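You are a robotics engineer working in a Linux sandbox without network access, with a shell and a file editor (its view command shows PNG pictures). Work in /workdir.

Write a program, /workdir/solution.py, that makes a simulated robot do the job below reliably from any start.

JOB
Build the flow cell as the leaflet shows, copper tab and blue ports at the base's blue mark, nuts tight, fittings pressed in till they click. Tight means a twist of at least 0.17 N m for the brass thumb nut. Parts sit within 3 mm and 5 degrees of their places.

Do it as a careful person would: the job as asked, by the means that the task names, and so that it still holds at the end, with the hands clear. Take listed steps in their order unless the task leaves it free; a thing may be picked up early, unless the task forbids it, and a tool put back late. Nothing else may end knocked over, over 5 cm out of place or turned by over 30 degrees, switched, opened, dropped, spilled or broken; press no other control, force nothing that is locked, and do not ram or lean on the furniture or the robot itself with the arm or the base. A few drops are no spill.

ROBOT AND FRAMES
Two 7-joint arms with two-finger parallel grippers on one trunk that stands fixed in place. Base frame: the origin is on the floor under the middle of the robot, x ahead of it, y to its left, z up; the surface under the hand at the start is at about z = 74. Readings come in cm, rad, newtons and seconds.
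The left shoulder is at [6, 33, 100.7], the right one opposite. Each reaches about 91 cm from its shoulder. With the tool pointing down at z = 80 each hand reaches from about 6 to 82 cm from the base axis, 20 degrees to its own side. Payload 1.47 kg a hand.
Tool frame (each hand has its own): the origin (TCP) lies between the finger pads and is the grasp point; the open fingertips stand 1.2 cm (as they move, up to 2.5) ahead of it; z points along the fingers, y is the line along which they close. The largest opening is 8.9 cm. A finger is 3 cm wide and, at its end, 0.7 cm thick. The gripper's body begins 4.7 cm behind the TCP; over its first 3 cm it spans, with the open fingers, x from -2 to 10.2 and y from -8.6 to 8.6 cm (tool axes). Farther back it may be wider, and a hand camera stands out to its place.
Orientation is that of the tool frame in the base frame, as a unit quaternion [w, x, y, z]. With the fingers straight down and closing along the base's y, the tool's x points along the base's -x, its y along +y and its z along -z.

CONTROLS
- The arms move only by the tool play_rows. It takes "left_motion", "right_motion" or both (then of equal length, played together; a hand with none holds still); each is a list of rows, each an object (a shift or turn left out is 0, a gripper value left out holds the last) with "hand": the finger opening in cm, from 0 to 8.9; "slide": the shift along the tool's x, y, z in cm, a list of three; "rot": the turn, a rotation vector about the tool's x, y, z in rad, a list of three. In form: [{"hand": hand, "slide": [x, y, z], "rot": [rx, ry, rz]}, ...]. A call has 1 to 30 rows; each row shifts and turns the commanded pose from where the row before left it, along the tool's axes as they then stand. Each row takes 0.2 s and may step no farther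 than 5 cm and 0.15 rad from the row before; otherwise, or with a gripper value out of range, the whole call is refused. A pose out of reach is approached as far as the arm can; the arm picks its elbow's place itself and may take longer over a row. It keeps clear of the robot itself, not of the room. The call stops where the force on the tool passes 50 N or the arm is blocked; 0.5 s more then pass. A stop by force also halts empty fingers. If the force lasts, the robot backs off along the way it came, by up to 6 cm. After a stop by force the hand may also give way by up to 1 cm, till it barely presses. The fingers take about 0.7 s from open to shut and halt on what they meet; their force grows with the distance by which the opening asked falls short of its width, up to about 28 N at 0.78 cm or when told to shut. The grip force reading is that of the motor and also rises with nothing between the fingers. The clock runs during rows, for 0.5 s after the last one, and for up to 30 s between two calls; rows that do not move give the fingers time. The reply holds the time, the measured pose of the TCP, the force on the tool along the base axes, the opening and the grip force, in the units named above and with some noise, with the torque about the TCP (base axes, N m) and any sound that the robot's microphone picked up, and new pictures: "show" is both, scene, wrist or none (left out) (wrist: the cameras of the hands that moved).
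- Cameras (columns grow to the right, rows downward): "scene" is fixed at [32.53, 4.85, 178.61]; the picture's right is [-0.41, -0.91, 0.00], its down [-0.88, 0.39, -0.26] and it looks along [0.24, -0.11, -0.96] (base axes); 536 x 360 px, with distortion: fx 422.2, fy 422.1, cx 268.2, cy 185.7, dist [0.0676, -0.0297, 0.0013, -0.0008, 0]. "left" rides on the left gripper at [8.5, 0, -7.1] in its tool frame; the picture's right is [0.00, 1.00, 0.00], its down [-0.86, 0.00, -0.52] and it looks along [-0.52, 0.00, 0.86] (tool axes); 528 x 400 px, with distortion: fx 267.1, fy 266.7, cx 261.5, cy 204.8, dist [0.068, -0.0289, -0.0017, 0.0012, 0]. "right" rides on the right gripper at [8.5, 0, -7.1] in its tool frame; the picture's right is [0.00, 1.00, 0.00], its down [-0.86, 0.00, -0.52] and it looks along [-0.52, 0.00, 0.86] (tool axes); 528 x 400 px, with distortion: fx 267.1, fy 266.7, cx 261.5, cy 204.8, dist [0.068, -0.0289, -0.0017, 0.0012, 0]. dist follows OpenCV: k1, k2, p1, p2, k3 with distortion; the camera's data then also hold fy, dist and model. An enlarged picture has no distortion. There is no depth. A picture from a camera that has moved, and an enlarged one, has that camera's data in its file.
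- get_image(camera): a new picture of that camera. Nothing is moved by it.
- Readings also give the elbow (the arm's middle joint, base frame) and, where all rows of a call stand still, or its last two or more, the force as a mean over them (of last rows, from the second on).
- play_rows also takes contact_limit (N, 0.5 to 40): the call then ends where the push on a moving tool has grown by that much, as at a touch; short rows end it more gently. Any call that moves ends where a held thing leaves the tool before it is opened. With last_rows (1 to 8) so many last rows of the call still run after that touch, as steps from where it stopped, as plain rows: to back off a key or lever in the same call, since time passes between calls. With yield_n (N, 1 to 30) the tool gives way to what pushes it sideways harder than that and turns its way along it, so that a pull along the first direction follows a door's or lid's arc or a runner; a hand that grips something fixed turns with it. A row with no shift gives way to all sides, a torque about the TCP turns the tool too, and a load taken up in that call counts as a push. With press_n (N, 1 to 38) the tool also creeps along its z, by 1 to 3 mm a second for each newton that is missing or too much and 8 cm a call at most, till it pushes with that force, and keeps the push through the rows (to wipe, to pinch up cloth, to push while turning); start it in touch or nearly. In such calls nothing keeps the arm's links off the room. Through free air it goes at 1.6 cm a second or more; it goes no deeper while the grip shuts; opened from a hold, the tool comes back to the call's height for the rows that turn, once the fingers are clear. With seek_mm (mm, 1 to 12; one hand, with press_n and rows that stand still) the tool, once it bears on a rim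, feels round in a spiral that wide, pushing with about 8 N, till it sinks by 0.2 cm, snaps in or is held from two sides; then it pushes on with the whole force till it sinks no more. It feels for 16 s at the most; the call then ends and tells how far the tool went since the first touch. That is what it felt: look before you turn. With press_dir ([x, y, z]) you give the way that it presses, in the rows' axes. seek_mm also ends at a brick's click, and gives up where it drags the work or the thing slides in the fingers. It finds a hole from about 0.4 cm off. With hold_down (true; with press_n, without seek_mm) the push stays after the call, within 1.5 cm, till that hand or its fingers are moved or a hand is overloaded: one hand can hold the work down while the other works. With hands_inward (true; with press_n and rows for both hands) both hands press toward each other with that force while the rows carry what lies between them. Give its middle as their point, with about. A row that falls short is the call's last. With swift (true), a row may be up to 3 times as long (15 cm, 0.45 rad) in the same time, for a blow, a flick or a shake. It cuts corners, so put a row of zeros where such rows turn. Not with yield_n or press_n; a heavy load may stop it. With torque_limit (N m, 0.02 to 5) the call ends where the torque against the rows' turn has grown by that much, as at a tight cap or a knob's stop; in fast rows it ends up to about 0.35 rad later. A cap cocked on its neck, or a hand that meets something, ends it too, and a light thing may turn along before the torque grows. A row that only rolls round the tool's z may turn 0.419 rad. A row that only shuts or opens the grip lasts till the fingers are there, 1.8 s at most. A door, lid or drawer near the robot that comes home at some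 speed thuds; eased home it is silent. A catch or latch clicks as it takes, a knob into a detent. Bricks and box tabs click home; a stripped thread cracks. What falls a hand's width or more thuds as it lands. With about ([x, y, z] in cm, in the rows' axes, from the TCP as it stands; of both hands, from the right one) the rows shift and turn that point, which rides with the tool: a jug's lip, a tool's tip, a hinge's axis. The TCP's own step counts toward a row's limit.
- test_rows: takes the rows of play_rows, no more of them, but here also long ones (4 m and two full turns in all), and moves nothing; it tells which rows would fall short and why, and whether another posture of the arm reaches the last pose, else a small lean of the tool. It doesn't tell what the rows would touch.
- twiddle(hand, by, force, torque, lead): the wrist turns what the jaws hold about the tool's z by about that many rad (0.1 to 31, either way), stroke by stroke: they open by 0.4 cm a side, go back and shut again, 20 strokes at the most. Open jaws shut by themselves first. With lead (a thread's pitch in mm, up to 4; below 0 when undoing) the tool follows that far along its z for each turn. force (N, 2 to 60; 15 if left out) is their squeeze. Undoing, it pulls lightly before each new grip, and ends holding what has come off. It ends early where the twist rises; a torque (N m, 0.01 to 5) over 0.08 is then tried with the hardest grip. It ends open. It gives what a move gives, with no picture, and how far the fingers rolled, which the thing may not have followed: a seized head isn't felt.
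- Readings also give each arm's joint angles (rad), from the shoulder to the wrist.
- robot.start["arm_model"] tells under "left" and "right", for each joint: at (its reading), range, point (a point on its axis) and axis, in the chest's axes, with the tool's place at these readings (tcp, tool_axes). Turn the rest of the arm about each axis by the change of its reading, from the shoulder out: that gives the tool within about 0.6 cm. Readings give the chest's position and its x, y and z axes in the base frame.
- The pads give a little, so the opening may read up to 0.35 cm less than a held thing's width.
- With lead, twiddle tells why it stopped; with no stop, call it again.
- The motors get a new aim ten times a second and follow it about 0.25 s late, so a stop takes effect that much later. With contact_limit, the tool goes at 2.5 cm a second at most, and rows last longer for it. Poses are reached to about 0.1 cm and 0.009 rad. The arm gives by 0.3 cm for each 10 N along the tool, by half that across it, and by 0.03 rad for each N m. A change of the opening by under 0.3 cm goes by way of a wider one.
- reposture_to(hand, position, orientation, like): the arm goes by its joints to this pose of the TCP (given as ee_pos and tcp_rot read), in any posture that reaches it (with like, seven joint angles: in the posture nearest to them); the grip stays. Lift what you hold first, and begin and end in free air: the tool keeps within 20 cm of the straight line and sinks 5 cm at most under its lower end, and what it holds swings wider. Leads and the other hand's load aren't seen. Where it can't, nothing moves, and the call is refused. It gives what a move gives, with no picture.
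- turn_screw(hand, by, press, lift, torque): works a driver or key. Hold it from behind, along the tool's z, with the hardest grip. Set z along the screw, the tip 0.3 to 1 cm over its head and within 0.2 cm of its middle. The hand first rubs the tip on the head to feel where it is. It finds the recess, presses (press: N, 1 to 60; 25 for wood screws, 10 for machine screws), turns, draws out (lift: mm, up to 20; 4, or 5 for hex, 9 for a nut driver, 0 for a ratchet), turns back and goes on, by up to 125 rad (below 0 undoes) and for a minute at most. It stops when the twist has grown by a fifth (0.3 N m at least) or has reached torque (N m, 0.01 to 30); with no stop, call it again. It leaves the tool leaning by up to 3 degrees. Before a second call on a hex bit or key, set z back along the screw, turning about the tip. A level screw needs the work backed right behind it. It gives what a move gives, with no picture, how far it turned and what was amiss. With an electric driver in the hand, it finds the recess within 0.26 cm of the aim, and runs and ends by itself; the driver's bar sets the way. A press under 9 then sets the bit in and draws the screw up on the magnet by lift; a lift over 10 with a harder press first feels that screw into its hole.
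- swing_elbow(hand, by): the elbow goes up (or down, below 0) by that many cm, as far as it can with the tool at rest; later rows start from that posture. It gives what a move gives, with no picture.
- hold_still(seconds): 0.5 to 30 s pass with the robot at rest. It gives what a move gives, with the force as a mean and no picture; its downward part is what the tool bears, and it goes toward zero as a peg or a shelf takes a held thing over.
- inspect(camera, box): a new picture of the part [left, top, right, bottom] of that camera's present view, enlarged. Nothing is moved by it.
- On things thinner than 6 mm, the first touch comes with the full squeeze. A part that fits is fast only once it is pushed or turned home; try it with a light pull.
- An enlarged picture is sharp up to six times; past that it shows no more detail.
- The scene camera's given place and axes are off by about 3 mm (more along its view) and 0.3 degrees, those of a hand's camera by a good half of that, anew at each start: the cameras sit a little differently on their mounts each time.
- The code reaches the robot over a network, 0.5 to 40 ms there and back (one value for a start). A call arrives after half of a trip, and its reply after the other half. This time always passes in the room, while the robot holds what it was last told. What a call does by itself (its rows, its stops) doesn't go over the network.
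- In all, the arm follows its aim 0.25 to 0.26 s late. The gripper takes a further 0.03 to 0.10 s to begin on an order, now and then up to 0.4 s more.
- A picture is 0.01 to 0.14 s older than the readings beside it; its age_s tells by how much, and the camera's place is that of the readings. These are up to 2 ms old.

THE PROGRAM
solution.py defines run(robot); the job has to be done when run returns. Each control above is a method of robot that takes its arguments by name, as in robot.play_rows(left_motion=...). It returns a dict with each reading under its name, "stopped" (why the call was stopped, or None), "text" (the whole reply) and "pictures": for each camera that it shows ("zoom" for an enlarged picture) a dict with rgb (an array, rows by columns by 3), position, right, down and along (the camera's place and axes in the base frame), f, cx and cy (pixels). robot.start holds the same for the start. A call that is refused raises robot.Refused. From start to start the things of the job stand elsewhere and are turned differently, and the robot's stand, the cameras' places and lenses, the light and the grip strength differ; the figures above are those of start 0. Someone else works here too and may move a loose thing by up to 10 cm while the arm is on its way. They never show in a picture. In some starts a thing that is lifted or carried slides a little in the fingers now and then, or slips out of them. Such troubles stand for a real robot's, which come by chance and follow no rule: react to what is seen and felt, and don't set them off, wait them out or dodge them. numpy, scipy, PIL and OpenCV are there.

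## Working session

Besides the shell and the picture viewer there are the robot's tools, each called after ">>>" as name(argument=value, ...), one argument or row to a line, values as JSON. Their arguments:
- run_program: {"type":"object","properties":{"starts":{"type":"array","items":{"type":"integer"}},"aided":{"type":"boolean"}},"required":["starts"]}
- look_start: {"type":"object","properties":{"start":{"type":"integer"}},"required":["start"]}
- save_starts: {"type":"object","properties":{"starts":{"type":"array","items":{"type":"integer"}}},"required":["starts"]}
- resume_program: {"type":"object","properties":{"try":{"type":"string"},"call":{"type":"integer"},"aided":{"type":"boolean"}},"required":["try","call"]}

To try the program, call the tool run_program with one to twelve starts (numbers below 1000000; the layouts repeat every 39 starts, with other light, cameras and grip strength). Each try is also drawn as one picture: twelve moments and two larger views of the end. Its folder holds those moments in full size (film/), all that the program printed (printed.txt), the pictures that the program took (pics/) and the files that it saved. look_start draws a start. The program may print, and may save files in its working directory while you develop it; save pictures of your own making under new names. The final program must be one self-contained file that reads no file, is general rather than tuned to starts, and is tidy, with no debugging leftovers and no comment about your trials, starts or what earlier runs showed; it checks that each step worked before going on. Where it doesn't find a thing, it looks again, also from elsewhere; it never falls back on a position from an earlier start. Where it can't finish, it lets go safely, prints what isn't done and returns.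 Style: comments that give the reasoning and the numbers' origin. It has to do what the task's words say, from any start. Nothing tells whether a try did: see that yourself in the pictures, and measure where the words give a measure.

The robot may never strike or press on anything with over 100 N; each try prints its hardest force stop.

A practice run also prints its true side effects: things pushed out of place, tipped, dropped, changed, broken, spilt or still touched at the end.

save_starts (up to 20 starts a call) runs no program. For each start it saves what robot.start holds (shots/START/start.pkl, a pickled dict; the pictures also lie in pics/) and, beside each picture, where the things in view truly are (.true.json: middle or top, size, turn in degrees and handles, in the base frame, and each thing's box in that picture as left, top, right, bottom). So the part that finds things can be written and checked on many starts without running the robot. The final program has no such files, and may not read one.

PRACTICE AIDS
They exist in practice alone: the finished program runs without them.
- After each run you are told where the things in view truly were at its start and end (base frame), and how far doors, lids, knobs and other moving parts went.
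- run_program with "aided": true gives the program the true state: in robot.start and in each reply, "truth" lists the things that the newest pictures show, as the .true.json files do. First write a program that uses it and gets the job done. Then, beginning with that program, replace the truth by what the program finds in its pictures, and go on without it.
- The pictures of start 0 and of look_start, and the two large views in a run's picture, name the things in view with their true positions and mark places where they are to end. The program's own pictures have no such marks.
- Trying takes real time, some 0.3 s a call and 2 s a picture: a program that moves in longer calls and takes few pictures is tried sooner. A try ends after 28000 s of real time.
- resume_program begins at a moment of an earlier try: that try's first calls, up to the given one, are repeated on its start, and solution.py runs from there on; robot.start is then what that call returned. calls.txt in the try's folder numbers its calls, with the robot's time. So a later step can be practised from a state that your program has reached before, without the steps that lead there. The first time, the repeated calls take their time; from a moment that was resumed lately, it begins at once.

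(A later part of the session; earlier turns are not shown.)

```bash
cd /workdir && cat src/p1_shapes.py src/p2_vision.py
```

```text
"""Builds the flow cell that the leaflet shows.

The right hand does the assembly; the left hand only brings parts that the right one cannot
reach.  Parts are found by fitting models of their edges to the hand cameras' pictures: roughly
in a survey from above, exactly from close by before each grasp, and once more in the fingers.
Lengths are in cm, angles in rad, forces in N; poses are 4 x 4 matrices in the base frame.
"""
import collections
import functools
import itertools
import re

import cv2
import numpy as np
from scipy import fft, ndimage
from scipy.spatial.transform import Rotation

TABLE = 74.0
DEG = np.pi / 180


class Trouble(Exception):
    """A step did not work out; the text says what was seen or felt."""


class Refusal(Trouble):
    """The robot did not take an order, and nothing has moved."""


# ---------------------------------------------------------------------------------------------
# Poses
# ---------------------------------------------------------------------------------------------

def pose(x=0.0, y=0.0, z=0.0, yaw=0.0):
    c, s = np.cos(yaw), np.sin(yaw)
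    return np.array([[c, -s, 0, x], [s, c, 0, y], [0, 0, 1, z], [0, 0, 0, 1.0]])


def step(shift=(0, 0, 0), turn=(0, 0, 0)):
    """The pose made of a shift and a rotation vector."""
    T = pose(*shift)
    T[:3, :3] = cv2.Rodrigues(np.asarray(turn, float))[0]
    return T


def inverse(T):
    return np.linalg.inv(T)


def place(T, points):
    return np.asarray(points, float) @ T[:3, :3].T + T[:3, 3]


def difference(A, B):
    """Shift and rotation vector that lead from pose A to pose B, in A's axes."""
    D = inverse(A) @ B
    return np.r_[D[:3, 3], Rotation.from_matrix(D[:3, :3]).as_rotvec()]


def heading(T):
    return np.arctan2(T[1, 0], T[0, 0])


def tilt(T):
    return np.arccos(np.clip(T[2, 2], -1, 1))


def apart(A, B):
    """Distance of two poses as seen from above."""
    return np.linalg.norm(A[:2, 3] - B[:2, 3])


def raised(T, dz):
    return pose(z=dz) @ T


def at_height(T, z):
    return raised(T, z - T[2, 3])


def unit(vectors):
    return vectors / (np.linalg.norm(vectors, axis=-1, keepdims=True) + 1e-9)


def wrap(angle, period=2 * np.pi):
    return (angle + period / 2) % period - period / 2


# ---------------------------------------------------------------------------------------------
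# Shapes.  All sizes were measured in enlarged hand-camera pictures.  A shape's origin is the
# middle of its foot; x runs along its length, from the blue end to the red end.
# ---------------------------------------------------------------------------------------------

UP = np.array([0, 0, 1.0])


def rectangle(length, width, x=0.0):
    a, b = length / 2, width / 2
    return [(x - a, -b), (x + a, -b), (x + a, b), (x - a, b)]


def circle(radius, x=0.0, y=0.0, corners=16):
    angles = np.arange(corners) * 2 * np.pi / corners
    reach = radius / np.cos(np.pi / corners)  # so that the sides' middles lie on the circle
    return np.c_[x + reach * np.cos(angles), y + reach * np.sin(angles)]


class Shape:
    """The edges that a camera can see of a thing, and the blocks that it fills."""

    def __init__(self):
        self.edges = np.zeros((0, 4, 3))  # point, direction and the normals of its two faces
        self.posts = []                   # x, y, bottom z and radius, top z and radius
        self.blocks = []                  # pose of the middle, half sizes, radius of the corners
        self.outline = None               # the corners of the first rim

    def rim(self, corners, z, face=1, spacing=0.3):
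        """The edge of a top (face=1) or bottom face; corners go anticlockwise round the solid."""
        corners = np.c_[corners, np.full(len(corners), z)]
        self.outline = corners if self.outline is None else self.outline
        for a, b in zip(corners, np.roll(corners, -1, axis=0)):
            length = np.linalg.norm(b - a)
            along, count = (b - a) / length, max(1, int(length / spacing))
            rows = [[a + (b - a) * (i + 0.5) / count, along, face * UP, np.cross(along, UP)]
                    for i in range(count)]
            self.edges = np.r_[self.edges, rows]
        return self

    def hole(self, corners, z):
        return self.rim(corners[::-1], z)

    def block(self, middle, size, rounded=0.0):
        self.blocks.append((pose(*middle), np.array(size) / 2, rounded))
        return self

    def slab(self, length, width, bottom, top, x=0.0, spacing=0.3):
        corners = rectangle(length, width, x)
        self.rim(corners, top, 1, spacing).rim(corners, bottom, -1, 2 * spacing)
        return self.block((x, 0, (bottom + top) / 2), (length, width, top - bottom))

    def post(self, x, y, bottom, top, radius, top_radius=None, corners=16):
        top_radius = top_radius or radius
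        self.posts.append((x, y, bottom, radius, top, top_radius))
        self.rim(circle(top_radius, x, y, corners), top)
        return self.block((x, y, (bottom + top) / 2), (2 * radius, 2 * radius, top - bottom), radius)

    def blocks_at(self, T):
        return [(T @ B, half, rounded) for B, half, rounded in self.blocks]

    def seen_from(self, eye):
        """Points and directions of the edges that face an eye (given in the shape's frame)."""
        points, along = self.edges[:, 0], self.edges[:, 1]
        facing = np.einsum('nfk,nk->nf', self.edges[:, 2:], eye - points).max(axis=1) > 0
        points, along = [points[facing]], [along[facing]]
        for x, y, z0, r0, z1, r1 in self.posts:
            bearing = np.arctan2(eye[1] - y, eye[0] - x)
            spread = np.arccos(min(1, r0 / (np.hypot(eye[0] - x, eye[1] - y) + 1e-9)))
            share = np.arange(0.15, z1 - z0, 0.3)[:, None] / (z1 - z0)
            for side in (bearing - spread, bearing + spread):
                out = np.array([np.cos(side), np.sin(side), 0])
                a, b = [x, y, z0] + r0 * out, [x, y, z1] + r1 * out
                points.append(a + share * (b - a))
                along.append(np.tile((b - a) / np.linalg.norm(b - a), (len(share), 1)))
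        return np.concatenate(points), np.concatenate(along)


def box_points(blocks, spacing):
    """Points on the surfaces of some blocks."""
    clouds = []
    for B, half, rounded in blocks:
        axes = [np.linspace(-h, h, int(2 * h / spacing) + 2) for h in half]
        grid = np.stack(np.meshgrid(*axes), axis=-1).reshape(-1, 3)
        grid = grid[(np.abs(grid) > half - 1e-6).any(axis=1)]
        if rounded:
            grid[:, :2] *= np.minimum(1, rounded / (np.linalg.norm(grid[:, :2], axis=1) + 1e-9))[:, None]
        clouds.append(place(B, grid))
    return np.concatenate(clouds)


def distances(points, blocks, within=3.0):
    """Each point's distance to the nearest block (below 0 inside one), up to a limit."""
    nearest = np.full(len(points), within)
    low, high = points.min(axis=0), points.max(axis=0)
    middle, reach = (low + high) / 2, np.linalg.norm(high - low) / 2 + within
    for B, half, rounded in blocks:
        if np.linalg.norm(np.maximum(np.abs((middle - B[:3, 3]) @ B[:3, :3]) - half, 0)) < reach:
            out = np.abs((points - B[:3, 3]) @ B[:3, :3]) - half
            flat = out[:, :2] + rounded
            side = np.linalg.norm(np.maximum(flat, 0), axis=1) + np.minimum(flat.max(axis=1), 0) - rounded
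            gap = np.hypot(np.maximum(side, 0), np.maximum(out[:, 2], 0))
            nearest = np.minimum(nearest, gap + np.minimum(np.maximum(side, out[:, 2]), 0))
    return nearest


PLATE, WINDOW, FELT_LENGTH = (7.4, 5.0), (4.2, 3.2), 4.0
PINS = [(-3.0, 0.0), (3.0, 0.0)]
RODS = [(-4.6, -3.0), (4.6, 3.0), (4.6, -3.0), (-4.6, 3.0)]  # crosswise, to clamp evenly
PORTS = [('red', 1.45, -1.5), ('red', 1.45, 1.5), ('blue', -1.45, -1.5), ('blue', -1.45, 1.5)]
BASE_TOP, PAD_TOP, PIN_TOP, ROD_TOP = 1.6, 2.0, 6.6, 8.3
BODY = (0.9, 2.4, 0.66)  # a fitting's knurled body: bottom, top, radius; the spigot is below it
HOLDER_TOP, HOLDER_HOLES = 1.6, (-6.75, -2.25, 2.25, 6.75)
RAIL_TOP = 1.5


def plate_shape(thickness, window=False, tab=0):
    shape = Shape().slab(*PLATE, 0, thickness)
    for x, y in PINS:
        shape.hole(circle(0.31, x, y, 10), thickness)
    if window:
        shape.hole(rectangle(*WINDOW), thickness)
    if tab:
        shape.slab(2.4, 1.6, 0, thickness, x=tab * 4.9)
    return shape


def base_shape():
    shape = Shape().slab(12.0, 8.4, 0, BASE_TOP).slab(*PLATE, BASE_TOP, PAD_TOP)
    for x, y in RODS:
        shape.post(x, y, BASE_TOP, ROD_TOP, 0.3, corners=8)
    for x, y in PINS:
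        shape.post(x, y, PAD_TOP, PIN_TOP - 0.4, 0.25, corners=4)
    return shape


def end_plate_shape():
    half = [(-6, -4.2), (-3.5, -4.2), (-3.5, -2.7), (3.5, -2.7), (3.5, -4.2), (6, -4.2)]
    corners = half + [(-x, -y) for x, y in half]
    shape = Shape().rim(corners, 1.4).rim(corners, 0, -1, 0.6).block((0, 0, 0.7), (12, 5.4, 1.4))
    for x in (-4.75, 4.75):
        shape.block((x, 0, 0.7), (2.5, 8.4, 1.4))
    for x, y in RODS:
        shape.hole(circle(0.37, x, y, 10), 1.4)
    for _, x, y in PORTS:
        shape.hole(circle(1.04, x, y), 1.4).hole(circle(0.525, x, y, 10), 1.4)
    return shape


def nut_shape():
    """A knurled head on a narrower collar; the thread takes only with the collar down."""
    shape = Shape().post(0, 0, 0.55, 1.6, 1.23, corners=32).rim(circle(1.23, corners=24), 0.55, -1)
    shape.post(0, 0, 0, 0.55, 0.75, corners=4).rim(circle(0.75, corners=24), 0, -1)
    return shape.hole(circle(0.33, corners=24), 1.6).rim(circle(0.33, corners=24)[::-1], 0, -1)


def fitting_shape():
    bottom, top, radius = BODY
    shape = Shape().post(0, 0, bottom, top, radius).rim(circle(radius), bottom, -1)
    shape.post(0, 0, 0, bottom, 0.3, corners=4).rim(circle(0.3, corners=12), 0, -1)
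    return shape.post(0, 0, 2.9, 3.6, 0.28, 0.17).block((0, 0, 2.65), (0.8, 0.8, 0.5), 0.4)


def holder_shape():
    shape = Shape().slab(17.0, 4.0, 0, HOLDER_TOP)
    for x in HOLDER_HOLES:
        shape.hole(circle(0.37, x, 0, 8), HOLDER_TOP)
    return shape


def slot_shape():
    """The piece of the ribbed board under one plate: two rails on a thin sheet."""
    shape = Shape().block((0, 0, 0.25), (10.4, 8.4, 0.5))
    for x in (-2.4, 2.4):
        shape.block((x, 0, RAIL_TOP / 2), (0.4, 8.4, RAIL_TOP))
    return shape


def leaflet_shape(lean=34 * DEG, width=42.0, height=33.0):
    """A board that leans back from its foot, which runs along y."""
    sheet = Shape().rim(rectangle(height, width, height / 2), 0, 1, 0.7)
    sheet.block((height / 2, 0, -0.4), (height, width, 0.8))
    T = step(turn=(0, lean - np.pi / 2, 0))
    sheet.edges, sheet.blocks = sheet.edges @ T[:3, :3].T, sheet.blocks_at(T)
    return sheet


def apparatus_shape():
    """The row of boxes left of the parts board, known by its end box.  Bottles and tanks stand
    on it, and hoses lie before it."""
    shape = Shape().slab(10.3, 6.8, 1.3, 8.9).block((0, 36.6, 4.45), (10.3, 80, 8.9))
    shape.block((0.7, 0, 8.5), (3, 6.8, 17)).block((2, 44.5, 12), (14, 80, 24))
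    return shape.block((-12, 36.6, 0.7), (34, 80, 1.4))


class Kind:
    """A sort of thing.  width: between the faces by which it is held; tips: how far over its foot
    the fingertips end then; period: the turn after which it is the same again (0 if round)."""

    def __init__(self, name, shape, height, width=None, tips=None, period=np.pi, middle=None, colour=None):
        self.name, self.shape, self.height, self.width, self.tips = name, shape, height, width, tips
        self.period, self.middle, self.colour = period, middle or height / 2, colour

    def face(self):
        """Points on the top that keep clear of its edges."""
        points = box_points(self.shape.blocks, 0.4)
        points = points[points[:, 2] > self.height - 0.01]
        return points[np.linalg.norm(points[:, None] - self.shape.edges[:, 0], axis=-1).min(axis=1) > 0.36]

    def alike(self, T):
        """The poses that are as good as T."""
        turns = np.arange(0, 2 * np.pi - 1e-6, self.period or 15 * DEG)
        return [T @ pose(yaw=turn) for turn in turns]

    def grips(self):
        """All the ways to pinch it: the point midway between the pads, the line along which they
        close, and the width there."""
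        if not self.period:
            yield UP * self.height / 2, UP, self.height
            for dz, turn in itertools.product((0, 0.4, -0.4), np.arange(6) * 30 * DEG):
                yield UP * (self.middle + dz), pose(yaw=turn)[:3, 1], self.width
            return
        for B, half, _ in self.shape.blocks:
            for axis in np.eye(3)[half < 4]:
                reach = np.maximum(half - 0.7, 0) * (1 - axis)
                for offset in itertools.product(*(np.linspace(-r, r, 1 + 2 * round(r / 2 + 0.3)) for r in reach)):
                    yield place(B, offset), axis, 2 * half @ axis


# The tips stay just clear of the base under the first plate, of the gasket round the felt, and
# of the end plate under a nut; on a fitting they are high enough to open beside its neighbours.
BASE = Kind('base', base_shape(), BASE_TOP, period=2 * np.pi)
PIN_PAIR = Kind('pins', Shape(), 2.4, 6.5, 0.2)  # what stands out of the stack; the base is drawn by it
COPPER = Kind('copper cathode', plate_shape(0.3, tab=-1), 0.3, 5.0, -0.33, 2 * np.pi)
ANODE = Kind('titanium anode', plate_shape(0.3, tab=1), 0.3, 5.0, -0.33, 2 * np.pi)
GASKET = Kind('gasket', plate_shape(0.3, window=True), 0.3, 5.0, -0.33)
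MEMBRANE = Kind('membrane', plate_shape(0.3, window=True), 0.3, 5.0, -0.33)
FRAME = Kind('flow frame', plate_shape(0.8, window=True), 0.8, 5.0, 0.05)
BLANK = Kind('plate', plate_shape(0.3), 0.3)  # what those five have in common
FELT = Kind('felt pad', Shape().slab(FELT_LENGTH, 3.0, 0, 1.0, spacing=0.15), 1.0, 3.0, 0.48)
END_PLATE = Kind('end plate', end_plate_shape(), 1.4, 5.4, 0.2, 2 * np.pi)
NUT = Kind('thumb nut', nut_shape(), 1.6, 2.45, 0.3, 0, 1.05, 'brass')
FITTINGS = {colour: Kind(colour + ' fitting', fitting_shape(), 3.6, 1.27, 1.8, 0, 1.65, colour)
            for colour in ('red', 'blue')}
HOLDER = Kind('fitting holder', holder_shape(), HOLDER_TOP)
SLOT = Kind('place on the parts board', slot_shape(), RAIL_TOP)
LEAFLET = Kind('leaflet', leaflet_shape(), 0.0)
WALL = Kind('wall', Shape().block((0, -20, 40), (400, 40, 200)), 0.0)
APPARATUS = Kind('apparatus', apparatus_shape(), 8.9)
PLATES, SMALL = (COPPER, ANODE, GASKET, MEMBRANE, FRAME), (FELT, NUT, *FITTINGS.values())

# Steps 2 to 12 of the leaflet, each with the height of its foot over the base's foot.
LAYERS = [(COPPER, 2.0), (GASKET, 2.3), (FELT, 2.3), (FRAME, 2.6), (GASKET, 3.39),
          (MEMBRANE, 3.68), (GASKET, 3.98), (FRAME, 4.27), (GASKET, 5.06), (ANODE, 5.35),
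          (END_PLATE, 5.63)]
CELL_TOP = LAYERS[-1][1] + END_PLATE.height
NUT_START = ROD_TOP - 0.7  # a nut sinks this far over its rod until the threads meet

# All the parts in their order, with the spots at which they are let go, in the base's frame.
PARTS = ([(kind, pose(z=foot)) for kind, foot in LAYERS] + [(NUT, pose(x, y, NUT_START)) for x, y in RODS]
         + [(FITTINGS[colour], pose(x, y, CELL_TOP - BODY[0])) for colour, x, y in PORTS])
LID = len(LAYERS) - 1  # the end plate's index there
NUTS, PLUGS = range(LID + 1, LID + 5), range(LID + 5, LID + 9)


class Thing:
    def __init__(self, kind, T, score=1.0):
        self.kind, self.T, self.score, self.fallen = kind, T, score, False

    def blocks(self):
        return self.kind.shape.blocks_at(self.T)

    def middle(self):
        return place(self.T, (0, 0, self.kind.middle))


# ---------------------------------------------------------------------------------------------
# The gripper, in its tool frame (measured in pictures from the other hand's camera)
# ---------------------------------------------------------------------------------------------

def finger_tip(opening):
    """How far the fingertips stand ahead of the TCP."""
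    return float(np.interp(opening, [0, 1.2, 2.5, 5, 7, 8.9], [2.45, 2.5, 2.5, 2.28, 1.87, 1.22]))


def finger_shape(opening):
    """Each finger is a pad plate with a rib on its back, and two links that lead to the body."""
    a, tip, shape = opening / 2, finger_tip(opening), Shape()
    for side in (-1, 1):
        shape.block((0, side * (a + 0.35), tip - 1.95), (3.0, 0.7, 3.9))
        shape.block((0, side * (a + 0.98), tip - 2.4), (1.5, 0.56, 3.0))
        shape.block((0, side * (a + 1.0), tip - 5.2), (2.8, 1.8, 2.8))
        shape.block((0, side * (a + 3.1), tip - 7.3), (1.4, 3.2, 4.0))
    return shape


# ---------------------------------------------------------------------------------------------
# Pictures and the fitting of shapes to them
# ---------------------------------------------------------------------------------------------

def sample(image, pixels):
    """Bilinear values of an image at an array of (column, row) pairs; 0 outside."""
    count = np.size(pixels) // 2
    grid = np.zeros((count // 256 + 1, 256, 2), np.float32)  # remap takes no longer side than 32767
    grid.reshape(-1, 2)[:count] = np.reshape(pixels, (-1, 2))
    values = cv2.remap(image, grid, None, cv2.INTER_LINEAR).reshape(-1, *image.shape[2:])
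    return values[:count].reshape(np.shape(pixels)[:-1] + image.shape[2:])


def edge_field(image):
    """The squared colour gradient as a vector of doubled angle, so that polarity drops out."""
    gx = cv2.Sobel(image, cv2.CV_32F, 1, 0, scale=1 / 8)
    gy = cv2.Sobel(image, cv2.CV_32F, 0, 1, scale=1 / 8)
    return np.dstack([(gx * gx - gy * gy).mean(axis=2), (2 * gx * gy).mean(axis=2)])


def is_hidden(points, eye, blocks):
    """Which points have a block between them and the eye."""
    hidden = np.zeros(len(points), bool)
    for B, half, rounded in blocks:
        # Shrunk a little, so that a block does not hide its own edges.
        half = half - 0.04 - 0.3 * rounded * np.array([1, 1, 0])
        start = (points - B[:3, 3]) @ B[:3, :3]
        ray = (eye - points) @ B[:3, :3] + 1e-9
        a, b = (-half - start) / ray, (half - start) / ray
        enter, leave = np.minimum(a, b).max(axis=1), np.maximum(a, b).min(axis=1)
        hidden |= (enter < leave) & (leave > 0) & (enter < 1)
    return hidden


class View:
    """An enlarged (and hence undistorted) picture of a hand camera."""

    def __init__(self, picture, mount, hand_blocks):
        self.rgb = cv2.GaussianBlur(picture['rgb'].astype(np.float32), (0, 0), 0.7)
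        self.field = edge_field(self.rgb)
        self.f, self.centre = picture['f'], np.array([picture['cx'], picture['cy']])
        self.size = np.array(self.rgb.shape[1::-1])
        self.given = pose(*picture['position'])
        self.given[:3, :3] = np.array([picture[k] for k in ('right', 'down', 'along')]).T
        self.hand_blocks = hand_blocks
        self.set_mount(mount)

    def set_mount(self, mount):
        """mount: how the camera really sits, relative to the pose that comes with the picture."""
        self.T = self.given @ mount
        self.eye = self.T[:3, 3]

    def local(self, points):
        return (np.asarray(points, float) - self.eye) @ self.T[:3, :3]

    def pixels(self, points):
        X = self.local(points)
        return self.centre + self.f * X[..., :2] / np.maximum(X[..., 2:], 1e-3)

    def rays(self, pixels):
        xy = (np.asarray(pixels, float) - self.centre) / self.f
        return np.concatenate([xy, np.ones_like(xy[..., :1])], axis=-1) @ self.T[:3, :3].T

    def on_level(self, pixels, z):
        """Where the rays through some pixels meet the level z."""
        rays = self.rays(pixels)
        return self.eye + rays * (z - self.eye[2]) / rays[..., 2:]

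    def frames(self, points, margin=3):
        pixels = self.pixels(points)
        return ((pixels >= margin) & (pixels < self.size - margin)).all(axis=-1)

    def shows(self, points, blocks=()):
        points = np.atleast_2d(points)
        return self.frames(points) & ~is_hidden(points, self.eye, self.hand_blocks + list(blocks))

    def colour(self, points, blocks=()):
        """The median colour at those points that are in view, or None."""
        points = points[self.shows(points, blocks)]
        return np.median(sample(self.rgb, self.pixels(points)), axis=0) if len(points) else None


class Probe:
    """The edge strength along the normals of a shape's visible edges, in one picture, and how far
    each edge moves along its normal when the shape or the camera moves."""

    def __init__(self, view, shape, T, blocks, spread):
        points, along = shape.seen_from(place(inverse(T), view.eye))
        keep = view.shows(place(T, points), shape.blocks_at(T) + list(blocks))
        self.count = int(keep.sum())
        if not self.count:
            return
        points, along = points[keep], along[keep] @ T[:3, :3].T
        world = place(T, points)
        pixels = view.pixels(world)
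        normal = (view.pixels(world + 0.01 * along) - pixels) @ [[0, 1], [-1, 0]]
        normal /= np.linalg.norm(normal, axis=1, keepdims=True) + 1e-9
        X = view.local(world)
        self.scale = view.f / X[:, 2]  # pixels per cm
        slope = self.scale[:, None] * np.c_[normal, -(normal * X[:, :2]).sum(axis=1) / X[:, 2]]
        own = slope @ view.T[:3, :3].T @ T[:3, :3]
        self.by_pose = np.c_[own, np.cross(points, own)]
        self.by_mount = -np.c_[slope, np.cross(X, slope)]
        self.blur = np.linalg.norm(self.by_pose @ spread, axis=1).mean()
        reach = int(min(2.5 * self.blur + 4, 150))
        self.offsets = np.arange(-reach, reach + 1.0)
        field = sample(view.field, pixels[:, None] + self.offsets[:, None] * normal[:, None])
        doubled = np.c_[normal[:, 0] ** 2 - normal[:, 1] ** 2, 2 * normal.prod(axis=1)]
        strength = np.sqrt(np.maximum((field * doubled[:, None]).sum(axis=2), 0))
        before, here, after = strength[:, :-2], strength[:, 1:-1], strength[:, 2:]
        self.offsets = self.offsets[1:-1]
        # Grain makes gradients of up to about 1 level a pixel; from 5 on an edge counts in full.
        self.peaks = np.where((here > before) & (here >= after), np.clip((here - 1) / 4, 0, 1), 0)
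        self.exact = self.offsets + 0.5 * (after - before) / np.maximum(2 * here - before - after, 1e-6)

    def reward(self, moves):
        """How well the edges would be met after each of these changes of the pose."""
        width = 0.25 * self.blur + 0.7
        kernel = -0.5 * (np.arange(-int(3 * width), int(3 * width) + 1) / width) ** 2
        near = np.exp(ndimage.grey_dilation(np.log(self.peaks + 1e-6), structure=kernel[None]))
        index = np.rint(self.by_pose @ moves.T - self.offsets[0]).astype(int)
        return np.take_along_axis(near, np.clip(index, 0, near.shape[1] - 1), axis=1).sum(axis=0)

    def matches(self):
        """Each edge's distance to the picture's edge that goes with it, and the trust in that."""
        width = np.maximum(0.035 * self.scale, 1.0)[:, None]
        trust = self.peaks * np.exp(-0.5 * (self.exact / width) ** 2)
        best = trust.argmax(axis=1)[:, None]
        return [np.take_along_axis(a, best, axis=1)[:, 0] for a in (self.exact, trust)]


def level_spread(shift, turn):
    """The uncertainty of a pose that is known to be level at a known height."""
    return np.array([shift, shift, 0, 0, 0, turn])


def probes_of(views, shape, T, blocks, spread=np.zeros((6, 6))):
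    probes = [Probe(view, shape, T, blocks, spread) for view in views]
    return [probe for probe in probes if probe.count >= 8]


def fit(views, shape, T, spread, blocks=(), axes=None):
    """The pose near T at which a shape's edges best meet those in the pictures, and the share of
    its visible edges that is found there.  spread: how far T may be off, as three shifts and
    three turns in its own axes, or in those of the pose axes.  blocks: what else may hide it."""
    draws = np.r_[np.zeros((1, 6)), np.random.default_rng(0).normal(size=(1500, 6))] * np.sign(spread)
    spread = np.kron(np.eye(2), np.eye(3) if axes is None else T[:3, :3].T @ axes[:3, :3]) * spread
    moved = np.zeros(6)  # in units of the spread
    for shrink in 0.5 ** np.arange(6):  # a random search that narrows round by round
        probes = probes_of(views, shape, T, blocks, shrink * spread)
        if not probes:
            return T, 0.0
        reward = sum(p.reward(shrink * draws @ spread.T) for p in probes) / sum(p.count for p in probes)
        best = shrink * draws[np.argmax(reward - 0.003 * ((moved + shrink * draws) ** 2).sum(axis=1))]
        T, moved = T @ step(*np.split(spread @ best, 2)), moved + best
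        if max(p.blur for p in probes) < 1.5:
            break
    for _ in range(3):  # least squares for the last fraction of a pixel
        probes = probes_of(views, shape, T, blocks)
        if not probes:
            return T, 0.0
        miss, trust = map(np.concatenate, zip(*(p.matches() for p in probes)))
        J = np.concatenate([p.by_pose for p in probes]) @ spread
        # Neighbouring samples share their errors, so about ten of them count as one.
        best = np.linalg.solve(J.T @ (J * trust[:, None]) + 10 * np.eye(6), J.T @ (miss * trust) - 10 * moved)
        T, moved = T @ step(*np.split(spread @ best, 2)), moved + best
    return T, float(trust.mean())


def evidence(views, shape, T, blocks=()):
    """The share of a shape's visible edges that the pictures show at just this pose."""
    trust = [probe.matches()[1] for probe in probes_of(views, shape, T, blocks)]
    return float(np.concatenate(trust).mean()) if trust else 0.0


def fit_mount(views, shape, T, mount):
    """Fits a level thing's pose and the camera's mount together, from views of several sides."""
    # Each view alone tells where the thing seems to be; the mount has to explain the differences.
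    seeming = [fit([view], shape, T, [0.25, 0.25, 0.15, 0, 0, 0.02])[0] for view in views]
    prior = np.r_[level_spread(1.0, 0.1), [0.15] * 3, [0.003] * 3]
    moved = np.r_[np.zeros(6), difference(np.eye(4), mount)]
    for turn in range(5):
        rows, misses, trusts = [], [], []
        for view, S in zip(views, seeming):
            at = S if turn == 0 else T
            for probe in probes_of([view], shape, at, ()):
                miss, trust = probe.matches()
                rows.append(np.c_[probe.by_pose, probe.by_mount] * prior)
                misses.append(miss + probe.by_pose @ difference(T, at))
                trusts.append(trust)
        J, miss, trust = map(np.concatenate, (rows, misses, trusts))
        change = prior * np.linalg.solve(J.T @ (J * trust[:, None]) + 10 * np.eye(12),
                                         J.T @ (miss * trust) - 10 * moved / (prior + 1e-9))
        moved += change
        T, mount = T @ step(change[:3], change[3:6]), mount @ step(change[6:9], change[9:])
        for view in views:
            view.set_mount(mount)
    return T, mount, float(trust.mean())


class TopView:
    """The edges of several pictures, laid over each other on one level and seen from above.
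    What lies on that level adds up; what lies above or below it is smeared out."""

    def __init__(self, views, z, region, cell):
        self.corner, self.z, self.cell = np.array(region[::2], float), z, cell
        x, y = np.meshgrid(np.arange(*region[:2], cell), np.arange(*region[2:], cell))
        grid = np.dstack([x, y, np.full_like(x, z)])
        total, count = np.zeros(x.shape, complex), np.zeros(x.shape)
        for view in views:
            valid = view.frames(grid, margin=4)
            field = edge_field(sample(view.rgb, view.pixels(grid))) @ [1, 1j]
            total += valid * field / (np.abs(field) + 4.0 ** 2)  # saturates from 4 levels a cell
            count += valid
        self.shape = x.shape
        self.padded = [fft.next_fast_len(n + 160) for n in x.shape]
        self.spectrum = fft.fft2((total / np.maximum(count, 1)).astype(np.complex64), self.padded)

    def search(self, edges, yaws, least, apart_by):
        """Poses (best first) at which these edges meet the pictures' with a score over least."""
        best, best_yaw = np.full(self.shape, -1.0), np.zeros(self.shape)
        for yaw in yaws:
            R = pose(yaw=yaw)[:2, :2]
            cells = np.rint(edges[:, 0, :2] @ R.T / self.cell).astype(int)
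            template = np.zeros(self.padded, np.complex64)
            np.add.at(template, (cells[:, 1], cells[:, 0]), -(edges[:, 1, :2] @ R.T @ [1, 1j]) ** 2)
            score = fft.ifft2(self.spectrum * fft.fft2(template).conj()).real / len(edges)
            score = score[:self.shape[0], :self.shape[1]]
            best_yaw[score > best] = yaw
            best = np.maximum(best, score)
        peaks = (best > least) & (best == ndimage.maximum_filter(best, int(2 * apart_by / self.cell)))
        found = sorted(zip(best[peaks], *np.nonzero(peaks)), reverse=True)
        return [(pose(*(self.corner + self.cell * np.array([col, row])), self.z, best_yaw[row, col]), score)
                for score, row, col in found]
```

```bash
cd /workdir && cat src/p3_finding.py src/p4_strays.py
```

```text
# ---------------------------------------------------------------------------------------------
# Finding the things
# ---------------------------------------------------------------------------------------------

WORK_AREA = (27, 98, -62, 31)  # the bench from its front edge to the leaflet, wall to yellow tape


def blocks_of(things):
    return [block for thing in things for block in thing.blocks()]


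def patch(x, y, z, size=(0.3, 0.3, 0)):
    """A small grid of points at which to take a colour."""
    return np.array([x, y, z]) + np.array(list(itertools.product((-1, 0, 1), repeat=3))) * size


def is_coloured(rgb, name):
    """Colours are relative to the grey of the bench, so that light and colour cast drop out.
    Each bound lies about midway between what the coloured parts and the grey ones measure."""
    r, g, b = np.moveaxis(rgb, -1, 0)
    if name == 'red':
        return (r > 1.6 * g) & (r > 1.6 * b) & (g < 1.25 * b) & (r > 0.25)
    if name == 'blue':
        return (b > 1.6 * r) & (b > 1.35 * g) & (b > 0.25)
    if name == 'brass':
        return (r > 2.0 * b) & (g > 1.5 * b) & (r > 0.25)
    return (r > 1.3 * b) & (r > 0.5)  # orange, even where it glares


def silhouette(view, blocks, corner, size, fine=3):
    """The share of each pixel of a part of the picture that some blocks would cover."""
    angles = (np.arange(12) + 0.5) * np.pi / 6
    around = np.c_[np.cos(angles), np.sin(angles)]
    image = np.zeros((size * fine, size * fine), np.uint8)
    for B, half, rounded in blocks:
        ring = np.sign(around) * (half[:2] - rounded) + rounded * around
        points = np.concatenate([np.c_[ring, np.full(12, z)] for z in (-half[2], half[2])])
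        pixels = (view.pixels(place(B, points)) - corner + 0.5) * fine - 0.5
        cv2.fillConvexPoly(image, cv2.convexHull(np.rint(pixels).astype(np.int32)), 255)
    return cv2.resize(image, (size, size), interpolation=cv2.INTER_AREA) / 255


def lying(kind, x, y, floor, yaw):
    """The pose of a round thing on its side, with the middle of its body over x, y."""
    return pose(x, y, floor + kind.width / 2, yaw) @ step(turn=(0, np.pi / 2, 0)) @ pose(z=-kind.middle)


class Finder:
    """Finds things in a set of pictures.  What it has found hides and excludes what it seeks next."""

    def __init__(self, views, grey, known=()):
        self.views, self.grey, self.known = views, grey, list(known)

    def colour(self, points):
        """Glare only adds light, so the darkest views show a thing's own colour best; among many,
        the very darkest may have the hand's shadow."""
        seen = [view.colour(points, blocks_of(self.known)) for view in self.views]
        seen = sorted((rgb / self.grey for rgb in seen if rgb is not None), key=sum)
        return seen[len(seen) // 5] if seen else np.ones(3)

    def is_taken(self, point):
        """Whether a point lies in or under something that is already known."""
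        return is_hidden(patch(*point), point + 100 * UP, blocks_of(self.known)).any()

    def keep(self, things, wanted):
        """Takes the best of these things, as many of each kind as are wanted and one a place."""
        kept, wanted = [], list(wanted)
        for thing in sorted(things, key=lambda thing: -thing.score):
            if thing.kind in wanted and not self.is_taken(thing.middle()):
                wanted.remove(thing.kind)
                kept.append(thing)
                self.known.append(thing)
        return kept

    def fitted(self, kind, T, spread, axes=None):
        return Thing(kind, *fit(self.views, kind.shape, T, spread, blocks_of(self.known), axes))

    def level_things(self, kind, foot, most, region=WORK_AREA):
        """Things with the outline of one kind that stand level, with their foot at a given height."""
        edges = kind.shape.edges
        edges = edges[(np.abs(edges[:, 0, 2] - kind.height - 0.2) < 0.25) & (edges[:, 2, 2] > 0)]
        size = np.linalg.norm(edges[:, 0, :2], axis=1).max()
        cell = max(0.14, size / 32)
        top = TopView(self.views, foot + kind.height, region, cell)
        tops = [T for T, _ in top.search(edges, np.arange(0, np.pi, 2 * cell / size), 0.33, size / 2)
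                if not self.is_taken(T[:3, 3] - 0.15 * UP)]
        things = [self.fitted(kind, raised(T, -kind.height), level_spread(0.25, 0.04)) for T in tops[:most]]
        return [thing for thing in things if thing.score > 0.4]

    def foot_lines(self, length, yaw, region):
        """Long straight edges on the bench, nearest first; the others lie on what stands there."""
        edges = Shape().rim([(0, -length / 2), (0, length / 2)], 0).edges
        top = TopView(self.views, TABLE + 0.2, region, 0.2)
        lines = top.search(edges, yaw + np.arange(-12, 12.1, 0.5) * DEG, 0.3, 0.3)
        lines = lines and top.search(edges, [heading(lines[0][0])], 0.7 * lines[0][1], 0.3)
        return sorted((T for T, _ in lines), key=lambda T: T[:2, 3] @ T[:2, 0])

    def wall(self):
        lines = self.foot_lines(30, -np.pi / 2, (30, 80, -72, -42))
        return [Thing(WALL, T @ pose(yaw=np.pi / 2)) for T in lines[:1]]

    def leaflet(self):
        # The foot line says little about where the board ends, so several places along it are tried.
        boards = [self.fitted(LEAFLET, T @ pose(y=along), [0.5, 3, 0.2, 0, 0.05, 0.01])
                  for T in self.foot_lines(42, 0, (70, 98, -50, 36))[:2] for along in (-12, -6, 0, 6, 12)]
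        for board in boards:  # a board whose end is out of view has explained less
            points = place(board.T, LEAFLET.shape.edges[:, 0])
            board.score *= np.any([view.frames(points) for view in self.views], axis=0).mean() ** 0.5
        return boards

    def apparatus(self):
        boxes = self.level_things(APPARATUS, TABLE, 8, (60, 100, 12, 48))
        for box in boxes:
            box.T = box.T @ pose(yaw=np.pi * (box.T[0, 0] < 0))
        return [box for box in boxes if box.score > 0.6 and box.T[0, 0] > 0.95]  # it faces the robot

    def rings(self, T):
        """How many ports have the right colour if the end plate lies like this."""
        return sum(is_coloured(self.colour(place(T, np.c_[circle(0.78, x, y), [1.4] * 16])), name)
                   for name, x, y in PORTS)

    def end_plates(self, foot):
        return [Thing(END_PLATE, T, thing.score) for thing in self.level_things(END_PLATE, foot, 4)
                for T in (thing.T, thing.T @ pose(yaw=np.pi)) if self.rings(T) >= 2]

    def shown(self, corners, T):
        """How well the pictures show a rim on a thin plate's top."""
        return evidence(self.views, Shape().rim(corners, 0.3), T, blocks_of(self.known))

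    def with_tab(self, kind, T):
        """T or its half turn, whichever puts the kind's tab where the pictures show one."""
        tab = rectangle(2.4, 1.6, -4.9 if kind is COPPER else 4.9)
        return max((T, T @ pose(yaw=np.pi)), key=lambda T: self.shown(tab, T))

    def sort_plate(self, T):
        """Tells the five sorts of plate apart by colour and window."""
        corners = [patch(x, y, 0.3) for x in (-2.9, 2.9) for y in (-1.5, 1.5)]
        rgb = self.colour(place(T, np.concatenate(corners)))
        window = self.shown(rectangle(*WINDOW), T) > 0.3
        if is_coloured(rgb, 'orange'):
            return MEMBRANE if window else COPPER
        # Level gaskets measure up to 0.6 of the bench's grey, the others 1.1 or more.
        return GASKET if rgb.mean() < 0.8 else FRAME if window else ANODE

    def plates(self, foot):
        found = []
        for thickness in (0.3, 0.8):  # a frame's top lies higher than that of the others
            for blank in self.level_things(BLANK, foot + thickness - 0.3, 14):
                kind = self.sort_plate(blank.T)
                if kind.height == thickness:
                    T = self.with_tab(kind, blank.T) if kind in (COPPER, ANODE) else blank.T
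                    found.append(self.fitted(kind, raised(T, 0.3 - thickness), level_spread(0.15, 0.02)))
        return [plate for plate in found if plate.score > 0.42]

    def is_dark(self, T):
        """Whether the top of a felt pad at this pose is as dark as it should be."""
        spots = [patch(x, y, 1.0) for x in (-1.2, 0, 1.2) for y in (-0.8, 0.8)]
        return max(self.colour(place(T, spot)).mean() for spot in spots) < 0.8

    def felts(self, foot):
        return [pad for pad in self.level_things(FELT, foot, 12) if self.is_dark(pad.T)]

    def floor_under(self, x, y):
        """The top of what a small thing would rest on at this place."""
        tops = [B[2, 3] + half[2] for B, half, _ in blocks_of(self.known)
                if (np.abs(place(inverse(B), (x, y, TABLE))[:2]) < half[:2]).all() and B[2, 3] < TABLE + 3]
        return max(tops, default=TABLE)

    def postures(self, kind, view, pixel):
        """The ways in which a round thing may stand and lie so that its middle shows at a pixel."""
        floor = self.floor_under(*view.on_level(pixel, TABLE + 2)[:2])
        middle = kind.middle + 0.15 * (kind is not NUT)  # the barb draws the colour's middle up
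        standing = pose(*view.on_level(pixel, floor + middle)[:2], floor)
        for holder in (thing for thing in self.known if thing.kind is HOLDER and kind is not NUT):
            foot = TABLE + HOLDER_TOP - BODY[0]
            T = pose(*view.on_level(pixel, foot + middle)[:2], foot)
            if min(apart(T, holder.T @ pose(x)) for x in HOLDER_HOLES) < 0.8:
                standing = T
        x, y, _ = view.on_level(pixel, floor + kind.width / 2)
        return standing, [lying(kind, x, y, floor, yaw) @ pose(z=kind.middle - middle)
                          for yaw in np.arange(18) * 20 * DEG]

    def overlap(self, kind, T, masks):
        """How well the coloured part of a round thing covers the patches of its colour."""
        blocks = [(T @ B, half, rounded) for B, half, rounded in kind.shape.blocks
                  if B[2, 3] > 0.6 or kind is NUT]  # a fitting's spigot is grey
        middle, shares = place(T, (0, 0, kind.middle)), []
        for view, mask in zip(self.views, masks):
            if view.shows(patch(*middle, (1, 1, 0)), blocks_of(self.known)).mean() > 0.85:
                scale = view.f / view.local(middle)[2]
                size, centre = 2 * int(2.4 * scale) + 1, np.rint(view.pixels(middle))
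                model = silhouette(view, blocks, centre - size // 2, size)
                near = cv2.dilate(model, np.ones((int(0.9 * scale) | 1,) * 2))  # not its neighbours
                seen = cv2.getRectSubPix(mask, (size, size), tuple(centre)) * near + 1e-6
                # Views disagree by a few mm, so the outlines are compared with their middles joined.
                shift = np.subtract(ndimage.center_of_mass(model), ndimage.center_of_mass(seen))
                seen = ndimage.shift(seen, shift, order=1)
                share = np.minimum(model, seen).sum() / np.maximum(model, seen).sum()
                shares.append(share * np.exp(-shift @ shift / scale ** 2))
        return np.mean(shares) if shares else 0.0

    def round_thing(self, kind, view, pixel, masks):
        """The posture that best explains a patch of colour, by its edges and its outline."""
        standing, on_side = self.postures(kind, view, pixel)
        on_side = max(on_side, key=lambda T: self.overlap(kind, T, masks))
        choices = [self.fitted(kind, standing, level_spread(0.2, 0)),
                   self.fitted(kind, on_side, [0, 0.2, 0.2, 0.1, 0, 0])]
        for thing in choices:
            thing.score = np.sqrt(thing.score) * self.overlap(kind, thing.T, masks)
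        return max(choices, key=lambda thing: thing.score)

    def round_things(self, kind):
        """Nuts or fittings, upright or on their side, found by their colour."""
        masks = [is_coloured(view.rgb / self.grey, kind.colour).astype(np.uint8) for view in self.views]
        solid = blocks_of(thing for thing in self.known if thing.kind not in (HOLDER, SLOT))
        found = []
        for view, mask in zip(self.views, masks):
            _, _, sizes, centres = cv2.connectedComponentsWithStats(mask)
            for area, pixel in zip(sizes[1:, cv2.CC_STAT_AREA], centres[1:]):
                point = view.on_level(pixel, TABLE + 1.2)
                area = area * (view.local(point)[2] / view.f / kind.width) ** 2
                if 0.4 < area < 3.5 and point[1] < WORK_AREA[3] and view.shows(point, solid)[0]:
                    found.append(self.round_thing(kind, view, pixel, masks))
        return [thing for thing in found if thing.score > 0.38]

    def again(self, thing, spread, axes=None):
        """A thing fitted anew near its last pose."""
        new = self.fitted(thing.kind, thing.T, spread, axes)
        if thing.kind in (COPPER, ANODE):
            new.T = self.with_tab(thing.kind, new.T)
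        elif not thing.kind.period:  # a turn about its own axis means nothing
            new.T = new.T @ pose(yaw=-difference(thing.T, new.T)[5])
        return new

    def blue_mark(self, T):
        """How clearly the base's label shows with its blue patch at the -x end of this pose, or
        None if the side that would bear it is not seen."""
        blocks, contrasts = BASE.shape.blocks_at(T) + blocks_of(self.known), []
        for view in self.views:
            eye = place(inverse(T), view.eye)
            ends = [view.colour(place(T, patch(x, -4.22, 1.05, (0.5, 0, 0.15))), blocks) for x in (-4.7, 4.7)]
            if -4.2 - eye[1] > 0.25 * eye[2] and all(rgb is not None for rgb in ends):
                blue, red = ((b - r) / (b + r + 0.05) for r, _, b in ends / self.grey)
                contrasts.append(min(blue, -red))
        return max(contrasts, default=None)


# ---------------------------------------------------------------------------------------------
# Finding a part that has fallen: it may lie on or lean against anything, in any attitude
# ---------------------------------------------------------------------------------------------

class Lines:
    """The straight edges of a picture that none of the known things accounts for."""

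    SECTORS = 12

    def __init__(self, view, known):
        self.view, (r, _, b) = view, np.moveaxis(view.rgb, -1, 0)
        detector = cv2.createLineSegmentDetector(cv2.LSD_REFINE_STD, 0.8, 0.6, 1.0)
        found = [detector.detect(np.clip(image, 0, 255).astype(np.uint8))[0]
                 for image in (view.rgb.mean(axis=2), 128 + (r - b) / 2)]
        self.ends = np.concatenate([np.zeros((0, 2, 2))] + [f.reshape(-1, 2, 2) for f in found if f is not None])
        strokes = []
        for thing in known:
            points, along = thing.kind.shape.seen_from(place(inverse(thing.T), view.eye))
            ends = place(thing.T, points[:, None] + along[:, None] * [[-0.3], [0.3]])
            strokes += list(view.pixels(ends[view.shows(ends[:, 0], blocks_of(known))]))
        self.draw(strokes)
        self.ends = self.ends[(self.misses(self.ends[:, 0], self.ends[:, 1]) > 1.5).mean(axis=-1) > 0.3]
        self.draw(self.ends)

    def draw(self, lines):
        """For each direction, a map of the distance to the nearest line that runs about that way."""
        drawn = np.ones((self.SECTORS, *self.view.rgb.shape[:2]), np.uint8)
        for ends in lines:
            for sector in self.sector(ends[1] - ends[0]) + np.arange(-1, 2):
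                cv2.polylines(drawn[sector % self.SECTORS], [np.rint(ends).astype(np.int32)], False, 0)
        self.distance = np.array([cv2.distanceTransform(image, cv2.DIST_L2, 3) for image in drawn])

    def misses(self, a, b):
        """How many pixels five points on each line from a to b lie from the drawn lines."""
        points = np.rint(a[..., None, :] + (b - a)[..., None, :] * np.linspace(0.1, 0.9, 5)[:, None]).astype(int)
        inside = ((points >= 0) & (points < self.view.size)).all(axis=-1)
        column, row = np.moveaxis(points * inside[..., None], -1, 0)
        return np.where(inside, np.minimum(self.distance[self.sector(b - a)[..., None], row, column], 99), 99)

    def sector(self, along):
        return np.rint(np.arctan2(along[..., 1], along[..., 0]) / np.pi * self.SECTORS).astype(int) % self.SECTORS

    def shared_with(self, other):
        """The edges, as pairs of points in space, that this picture and another may have in common."""
        rays, bounds = self.view.rays(self.ends), unit(other.view.rays(other.ends))
        rays = rays[np.linalg.norm(rays[:, 1] - rays[:, 0], axis=1) > 0.035]  # 1.5 cm from 44 cm
        normals = unit(np.cross(bounds[:, 0], bounds[:, 1]))
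        slant = np.einsum('nek,mk->nme', rays, normals) + 1e-9
        ends = self.view.eye + rays[:, None] * ((normals @ (other.view.eye - self.view.eye))[:, None] / slant)[..., None]
        # Where the rays graze the other picture's plane, the distance is too uncertain.
        n, m = np.nonzero(((np.abs(slant) > 0.12) & (np.abs(ends[..., 2] - TABLE - 5.5) < 5.8)).all(axis=2))
        ends, first, along = ends[n, m], other.ends[m, 0], other.ends[m, 1] - other.ends[m, 0]
        share = np.einsum('nek,nk->ne', other.view.pixels(ends) - first[:, None], along)
        share = np.sort(share / (along ** 2).sum(axis=1)[:, None], axis=1)
        common = np.minimum(share[:, 1], 1) - np.maximum(share[:, 0], 0)
        return ends[common > 0.6 * (np.maximum(share[:, 1], 1) - np.minimum(share[:, 0], 0))]

    def met(self, a, b):
        """For each line in space from a to b, the share of it that has an edge here."""
        scale = self.view.local(a)[..., 2:] / self.view.f
        return np.exp(-0.5 * (self.misses(self.view.pixels(a), self.view.pixels(b)) * scale / 0.15) ** 2).mean(axis=-1)

    def support(self, poses, corners):
        """The same for the outlines of faces.  One that is seen edge-on would match any single
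        line, so it counts for less."""
        facing = np.abs((unit(self.view.eye - poses[:, :3, 3]) * poses[:, :3, 2]).sum(axis=1))
        return self.met(corners, np.roll(corners, -1, axis=1)).mean(axis=1) * np.minimum(1, 2.5 * facing)


def poses_along(kind, edges):
    """The poses, face up, in which a side of a flat part's top begins or ends like one of these
    edges and runs along it."""
    edges = np.r_[edges, edges[:, ::-1]]
    lengths = np.linalg.norm(edges[:, 1] - edges[:, 0], axis=1)
    x = unit(edges[:, 1] - edges[:, 0])[:, None]
    level, rolls = unit(np.cross(UP, x)), np.arange(-102, 103, 6)[:, None] * DEG
    y = level * np.cos(rolls) + np.cross(x, level) * np.sin(rolls)
    frames = np.tile(np.eye(4), (*y.shape[:2], 1, 1))
    frames[..., :3, :3] = np.stack([x + 0 * y, y, np.cross(x, y)], axis=-1)
    outline, poses = kind.shape.outline, []
    for a, b in zip(outline[:len(outline) // 2], outline[1:]):  # the other half is the same again
        fits = lengths < np.linalg.norm(b - a) + 0.4
        for end, corner in enumerate((a, b)):
            frames[..., :3, 3] = edges[:, None, end]
            poses.append(frames[fits].reshape(-1, 4, 4) @ inverse(pose(*corner, np.arctan2(*(b - a)[1::-1]))))
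    return np.concatenate(poses)


class StrayFinder(Finder):
    """Seeks one part of a given kind, anywhere or within reach of a given point."""

    def is_free(self, points, gap):
        return distances(points, blocks_of(self.known)) > gap if len(points) else np.zeros(0, bool)

    def rests(self, kind, T, error):
        """Whether a part at this pose lies on something, and not in it."""
        points = kind.shape.edges[::3, 0]
        points = place(T, points[points[:, 2] > 0.5] if kind in FITTINGS.values() else points)  # spigots go in holes
        gaps = np.minimum(distances(points, blocks_of(self.known)), points[:, 2] - TABLE)
        return (-error < gaps.min() < error + (1.0 if kind in FITTINGS.values() else 0.2)
                and all(np.linalg.norm(T[:3, 3] - t.T[:3, 3]) > 0.22 for t in self.known if t.kind is kind))

    def plainness(self, kind, T):
        """The share of a flat part's face that is free of edges, as a true face is."""
        points, edges = kind.face, []
        for view in self.views:
            under = place(inverse(T), view.eye)[2] < 0
            face = place(T, points * [1, 1, not under])
            face = face[view.shows(face, blocks_of(self.known))]
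            if len(face) and abs(unit(view.eye - T[:3, 3]) @ T[:3, 2]) > 0.4:
                edges += list(np.linalg.norm(sample(view.field, view.pixels(face)), axis=-1) > 4.0 ** 2)
        return 1 - np.mean(edges or [1])

    def flat_guesses(self, kind, point, reach):
        """Edges that nothing known accounts for fix a pose, but for its roll about the edge."""
        pictures = [Lines(view, self.known) for view in self.views]
        edges = np.concatenate([a.shared_with(b) for a, b in itertools.combinations(pictures, 2)])
        middles = edges.mean(axis=1)
        edges = edges[(np.linalg.norm(middles - point, axis=1) < reach + 6) & self.is_free(middles, 0.15)]
        # Two pictures agree on any guess, and some of the others may not see the part at all.
        met = np.sort([lines.met(*edges.swapaxes(0, 1)) for lines in pictures], axis=0)[-5:].mean(axis=0)
        edges = edges[np.argsort(-met * np.linalg.norm(edges[:, 1] - edges[:, 0], axis=1) ** 0.25)]
        poses = poses_along(kind, edges[np.sort(np.unique(np.rint(edges / 0.5), axis=0, return_index=True)[1])[:120]])
        corners = np.einsum('nij,cj->nci', poses[:, :3, :3], kind.shape.outline) + poses[:, None, :3, 3]
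        possible = (corners[..., 2].min(axis=1) > TABLE - 0.2) & (np.linalg.norm(poses[:, :3, 3] - point, axis=1) < reach)
        poses, corners = poses[possible], corners[possible]
        score = np.sort([lines.support(poses, corners) for lines in pictures], axis=0)[-4:].mean(axis=0)
        guesses = []
        for best in np.argsort(-score)[:3000]:
            T = poses[best]
            if len(guesses) < 10 and score[best] > 0.15 and self.rests(kind, T, 0.45) and all(
                    np.linalg.norm(G[:3, 2:] - T[:3, 2:], axis=0) @ [3, 1] > 0.7 for G in guesses):
                guesses.append(T)
        return guesses

    def coloured_spots(self, kind, masks, point, reach):
        """The middles of the largest lumps of free space that show a colour in every picture."""
        cell, (x0, x1, y0, y1) = 0.35, WORK_AREA
        low, high = np.maximum(point - reach, [x0, y0, TABLE + 0.2]), np.minimum(point + reach, [x1, y1, TABLE + 11])
        grid = np.stack(np.meshgrid(*(np.arange(a, b, cell) for a, b in zip(low, high)), indexing='ij'), axis=-1)
        hits = np.array([sample(mask, view.pixels(grid)) for view, mask in zip(self.views, masks)])
        solid = hits.sum(axis=0) >= 2
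        points, hits = grid[solid], hits[:, solid]
        seen = np.array([view.shows(points, blocks_of(self.known)) for view in self.views]).reshape(hits.shape)
        votes = (hits * seen).sum(axis=0)
        weight = np.zeros(solid.shape)
        weight[solid] = votes * (votes >= np.maximum(2, 0.7 * seen.sum(axis=0))) * self.is_free(points, 0.3)
        weight = ndimage.gaussian_filter(weight, 0.5 / cell, mode='constant')
        peaks = (weight > 0.4) & (weight == ndimage.maximum_filter(weight, 7))
        return grid[peaks][np.argsort(-weight[peaks])[:3]]

    def round_stray(self, kind, point, reach):
        masks = [is_coloured(view.rgb / self.grey, kind.colour).astype(np.uint8) for view in self.views]
        attitudes = [pose(yaw=yaw) @ step(turn=(0, lean, 0)) @ pose(z=-kind.middle)
                     for lean in np.arange(0, 181, 22.5) * DEG
                     for yaw in np.linspace(0, 2 * np.pi, max(1, round(16 * np.sin(lean))), endpoint=False)]
        found = []
        for spot in self.coloured_spots(kind, masks, point, reach):
            guesses = sorted((pose(*spot) @ T for T in attitudes), key=lambda T: -self.overlap(kind, T, masks))
            # A nut's outline is nearly the same either way up.
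            guesses = guesses[:5] + [T @ step((0, 0, 1.9), (0, np.pi, 0)) for T in guesses[:5] if kind is NUT]
            found += [self.fitted(kind, T, [0.25, 0.25, 0.25, 0.15, 0.15, 0]) for T in guesses]
        return [self.fitted(kind, thing.T, [0.06, 0.06, 0.06, 0.06, 0.06, 0])
                for thing in sorted(found, key=lambda thing: -thing.score)[:3]]

    def flat_stray(self, kind, guesses):
        found = []
        for T in guesses:
            T = self.fitted(BLANK if kind.height < 0.5 else kind, T, [0.15, 0.15, 0.15, 0.05, 0.04, 0.03]).T
            if kind is END_PLATE:
                T = max((T, T @ pose(yaw=np.pi)), key=self.rings)
            elif kind in (COPPER, ANODE):
                T = self.with_tab(kind, T)
            if self.looks_like(kind, T):
                found.append(self.fitted(kind, T, [0.06, 0.06, 0.06, 0.02, 0.02, 0.01]))
                found[-1].score *= self.plainness(kind, found[-1].T)
        return found

    def looks_like(self, kind, T):
        if kind in PLATES:
            sort = self.sort_plate(T @ pose(z=kind.height - 0.3))
            shaded = sort is GASKET and kind in (ANODE, FRAME) and tilt(T) > 15 * DEG  # tipped from the light
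            return sort is kind or shaded
        return self.is_dark(T) if kind is FELT else self.rings(T) >= 2

    def stray(self, kind, point, reach, guesses=()):
        """The best match for the part, or None."""
        if kind.colour:
            found = self.round_stray(kind, point, reach)
        else:
            found = self.flat_stray(kind, [*guesses, *self.flat_guesses(kind, point, reach)])
        found = [thing for thing in found if thing.score > 0.42 and self.rests(kind, thing.T, 0.25)]
        return max(found, key=lambda thing: thing.score, default=None)


def settled(thing):
    """A pose that is level, or on the bench or the rails, as far as pictures can tell, made exactly so."""
    if tilt(thing.T) > (2.5 if thing.kind.period else 6) * DEG:
        return thing.T
    T = pose(*thing.middle() - UP * thing.kind.middle, heading(thing.T))
    floor = min((TABLE, TABLE + RAIL_TOP), key=lambda z: abs(z - T[2, 3]))
    return at_height(T, floor) if abs(floor - T[2, 3]) < 0.15 else T
```

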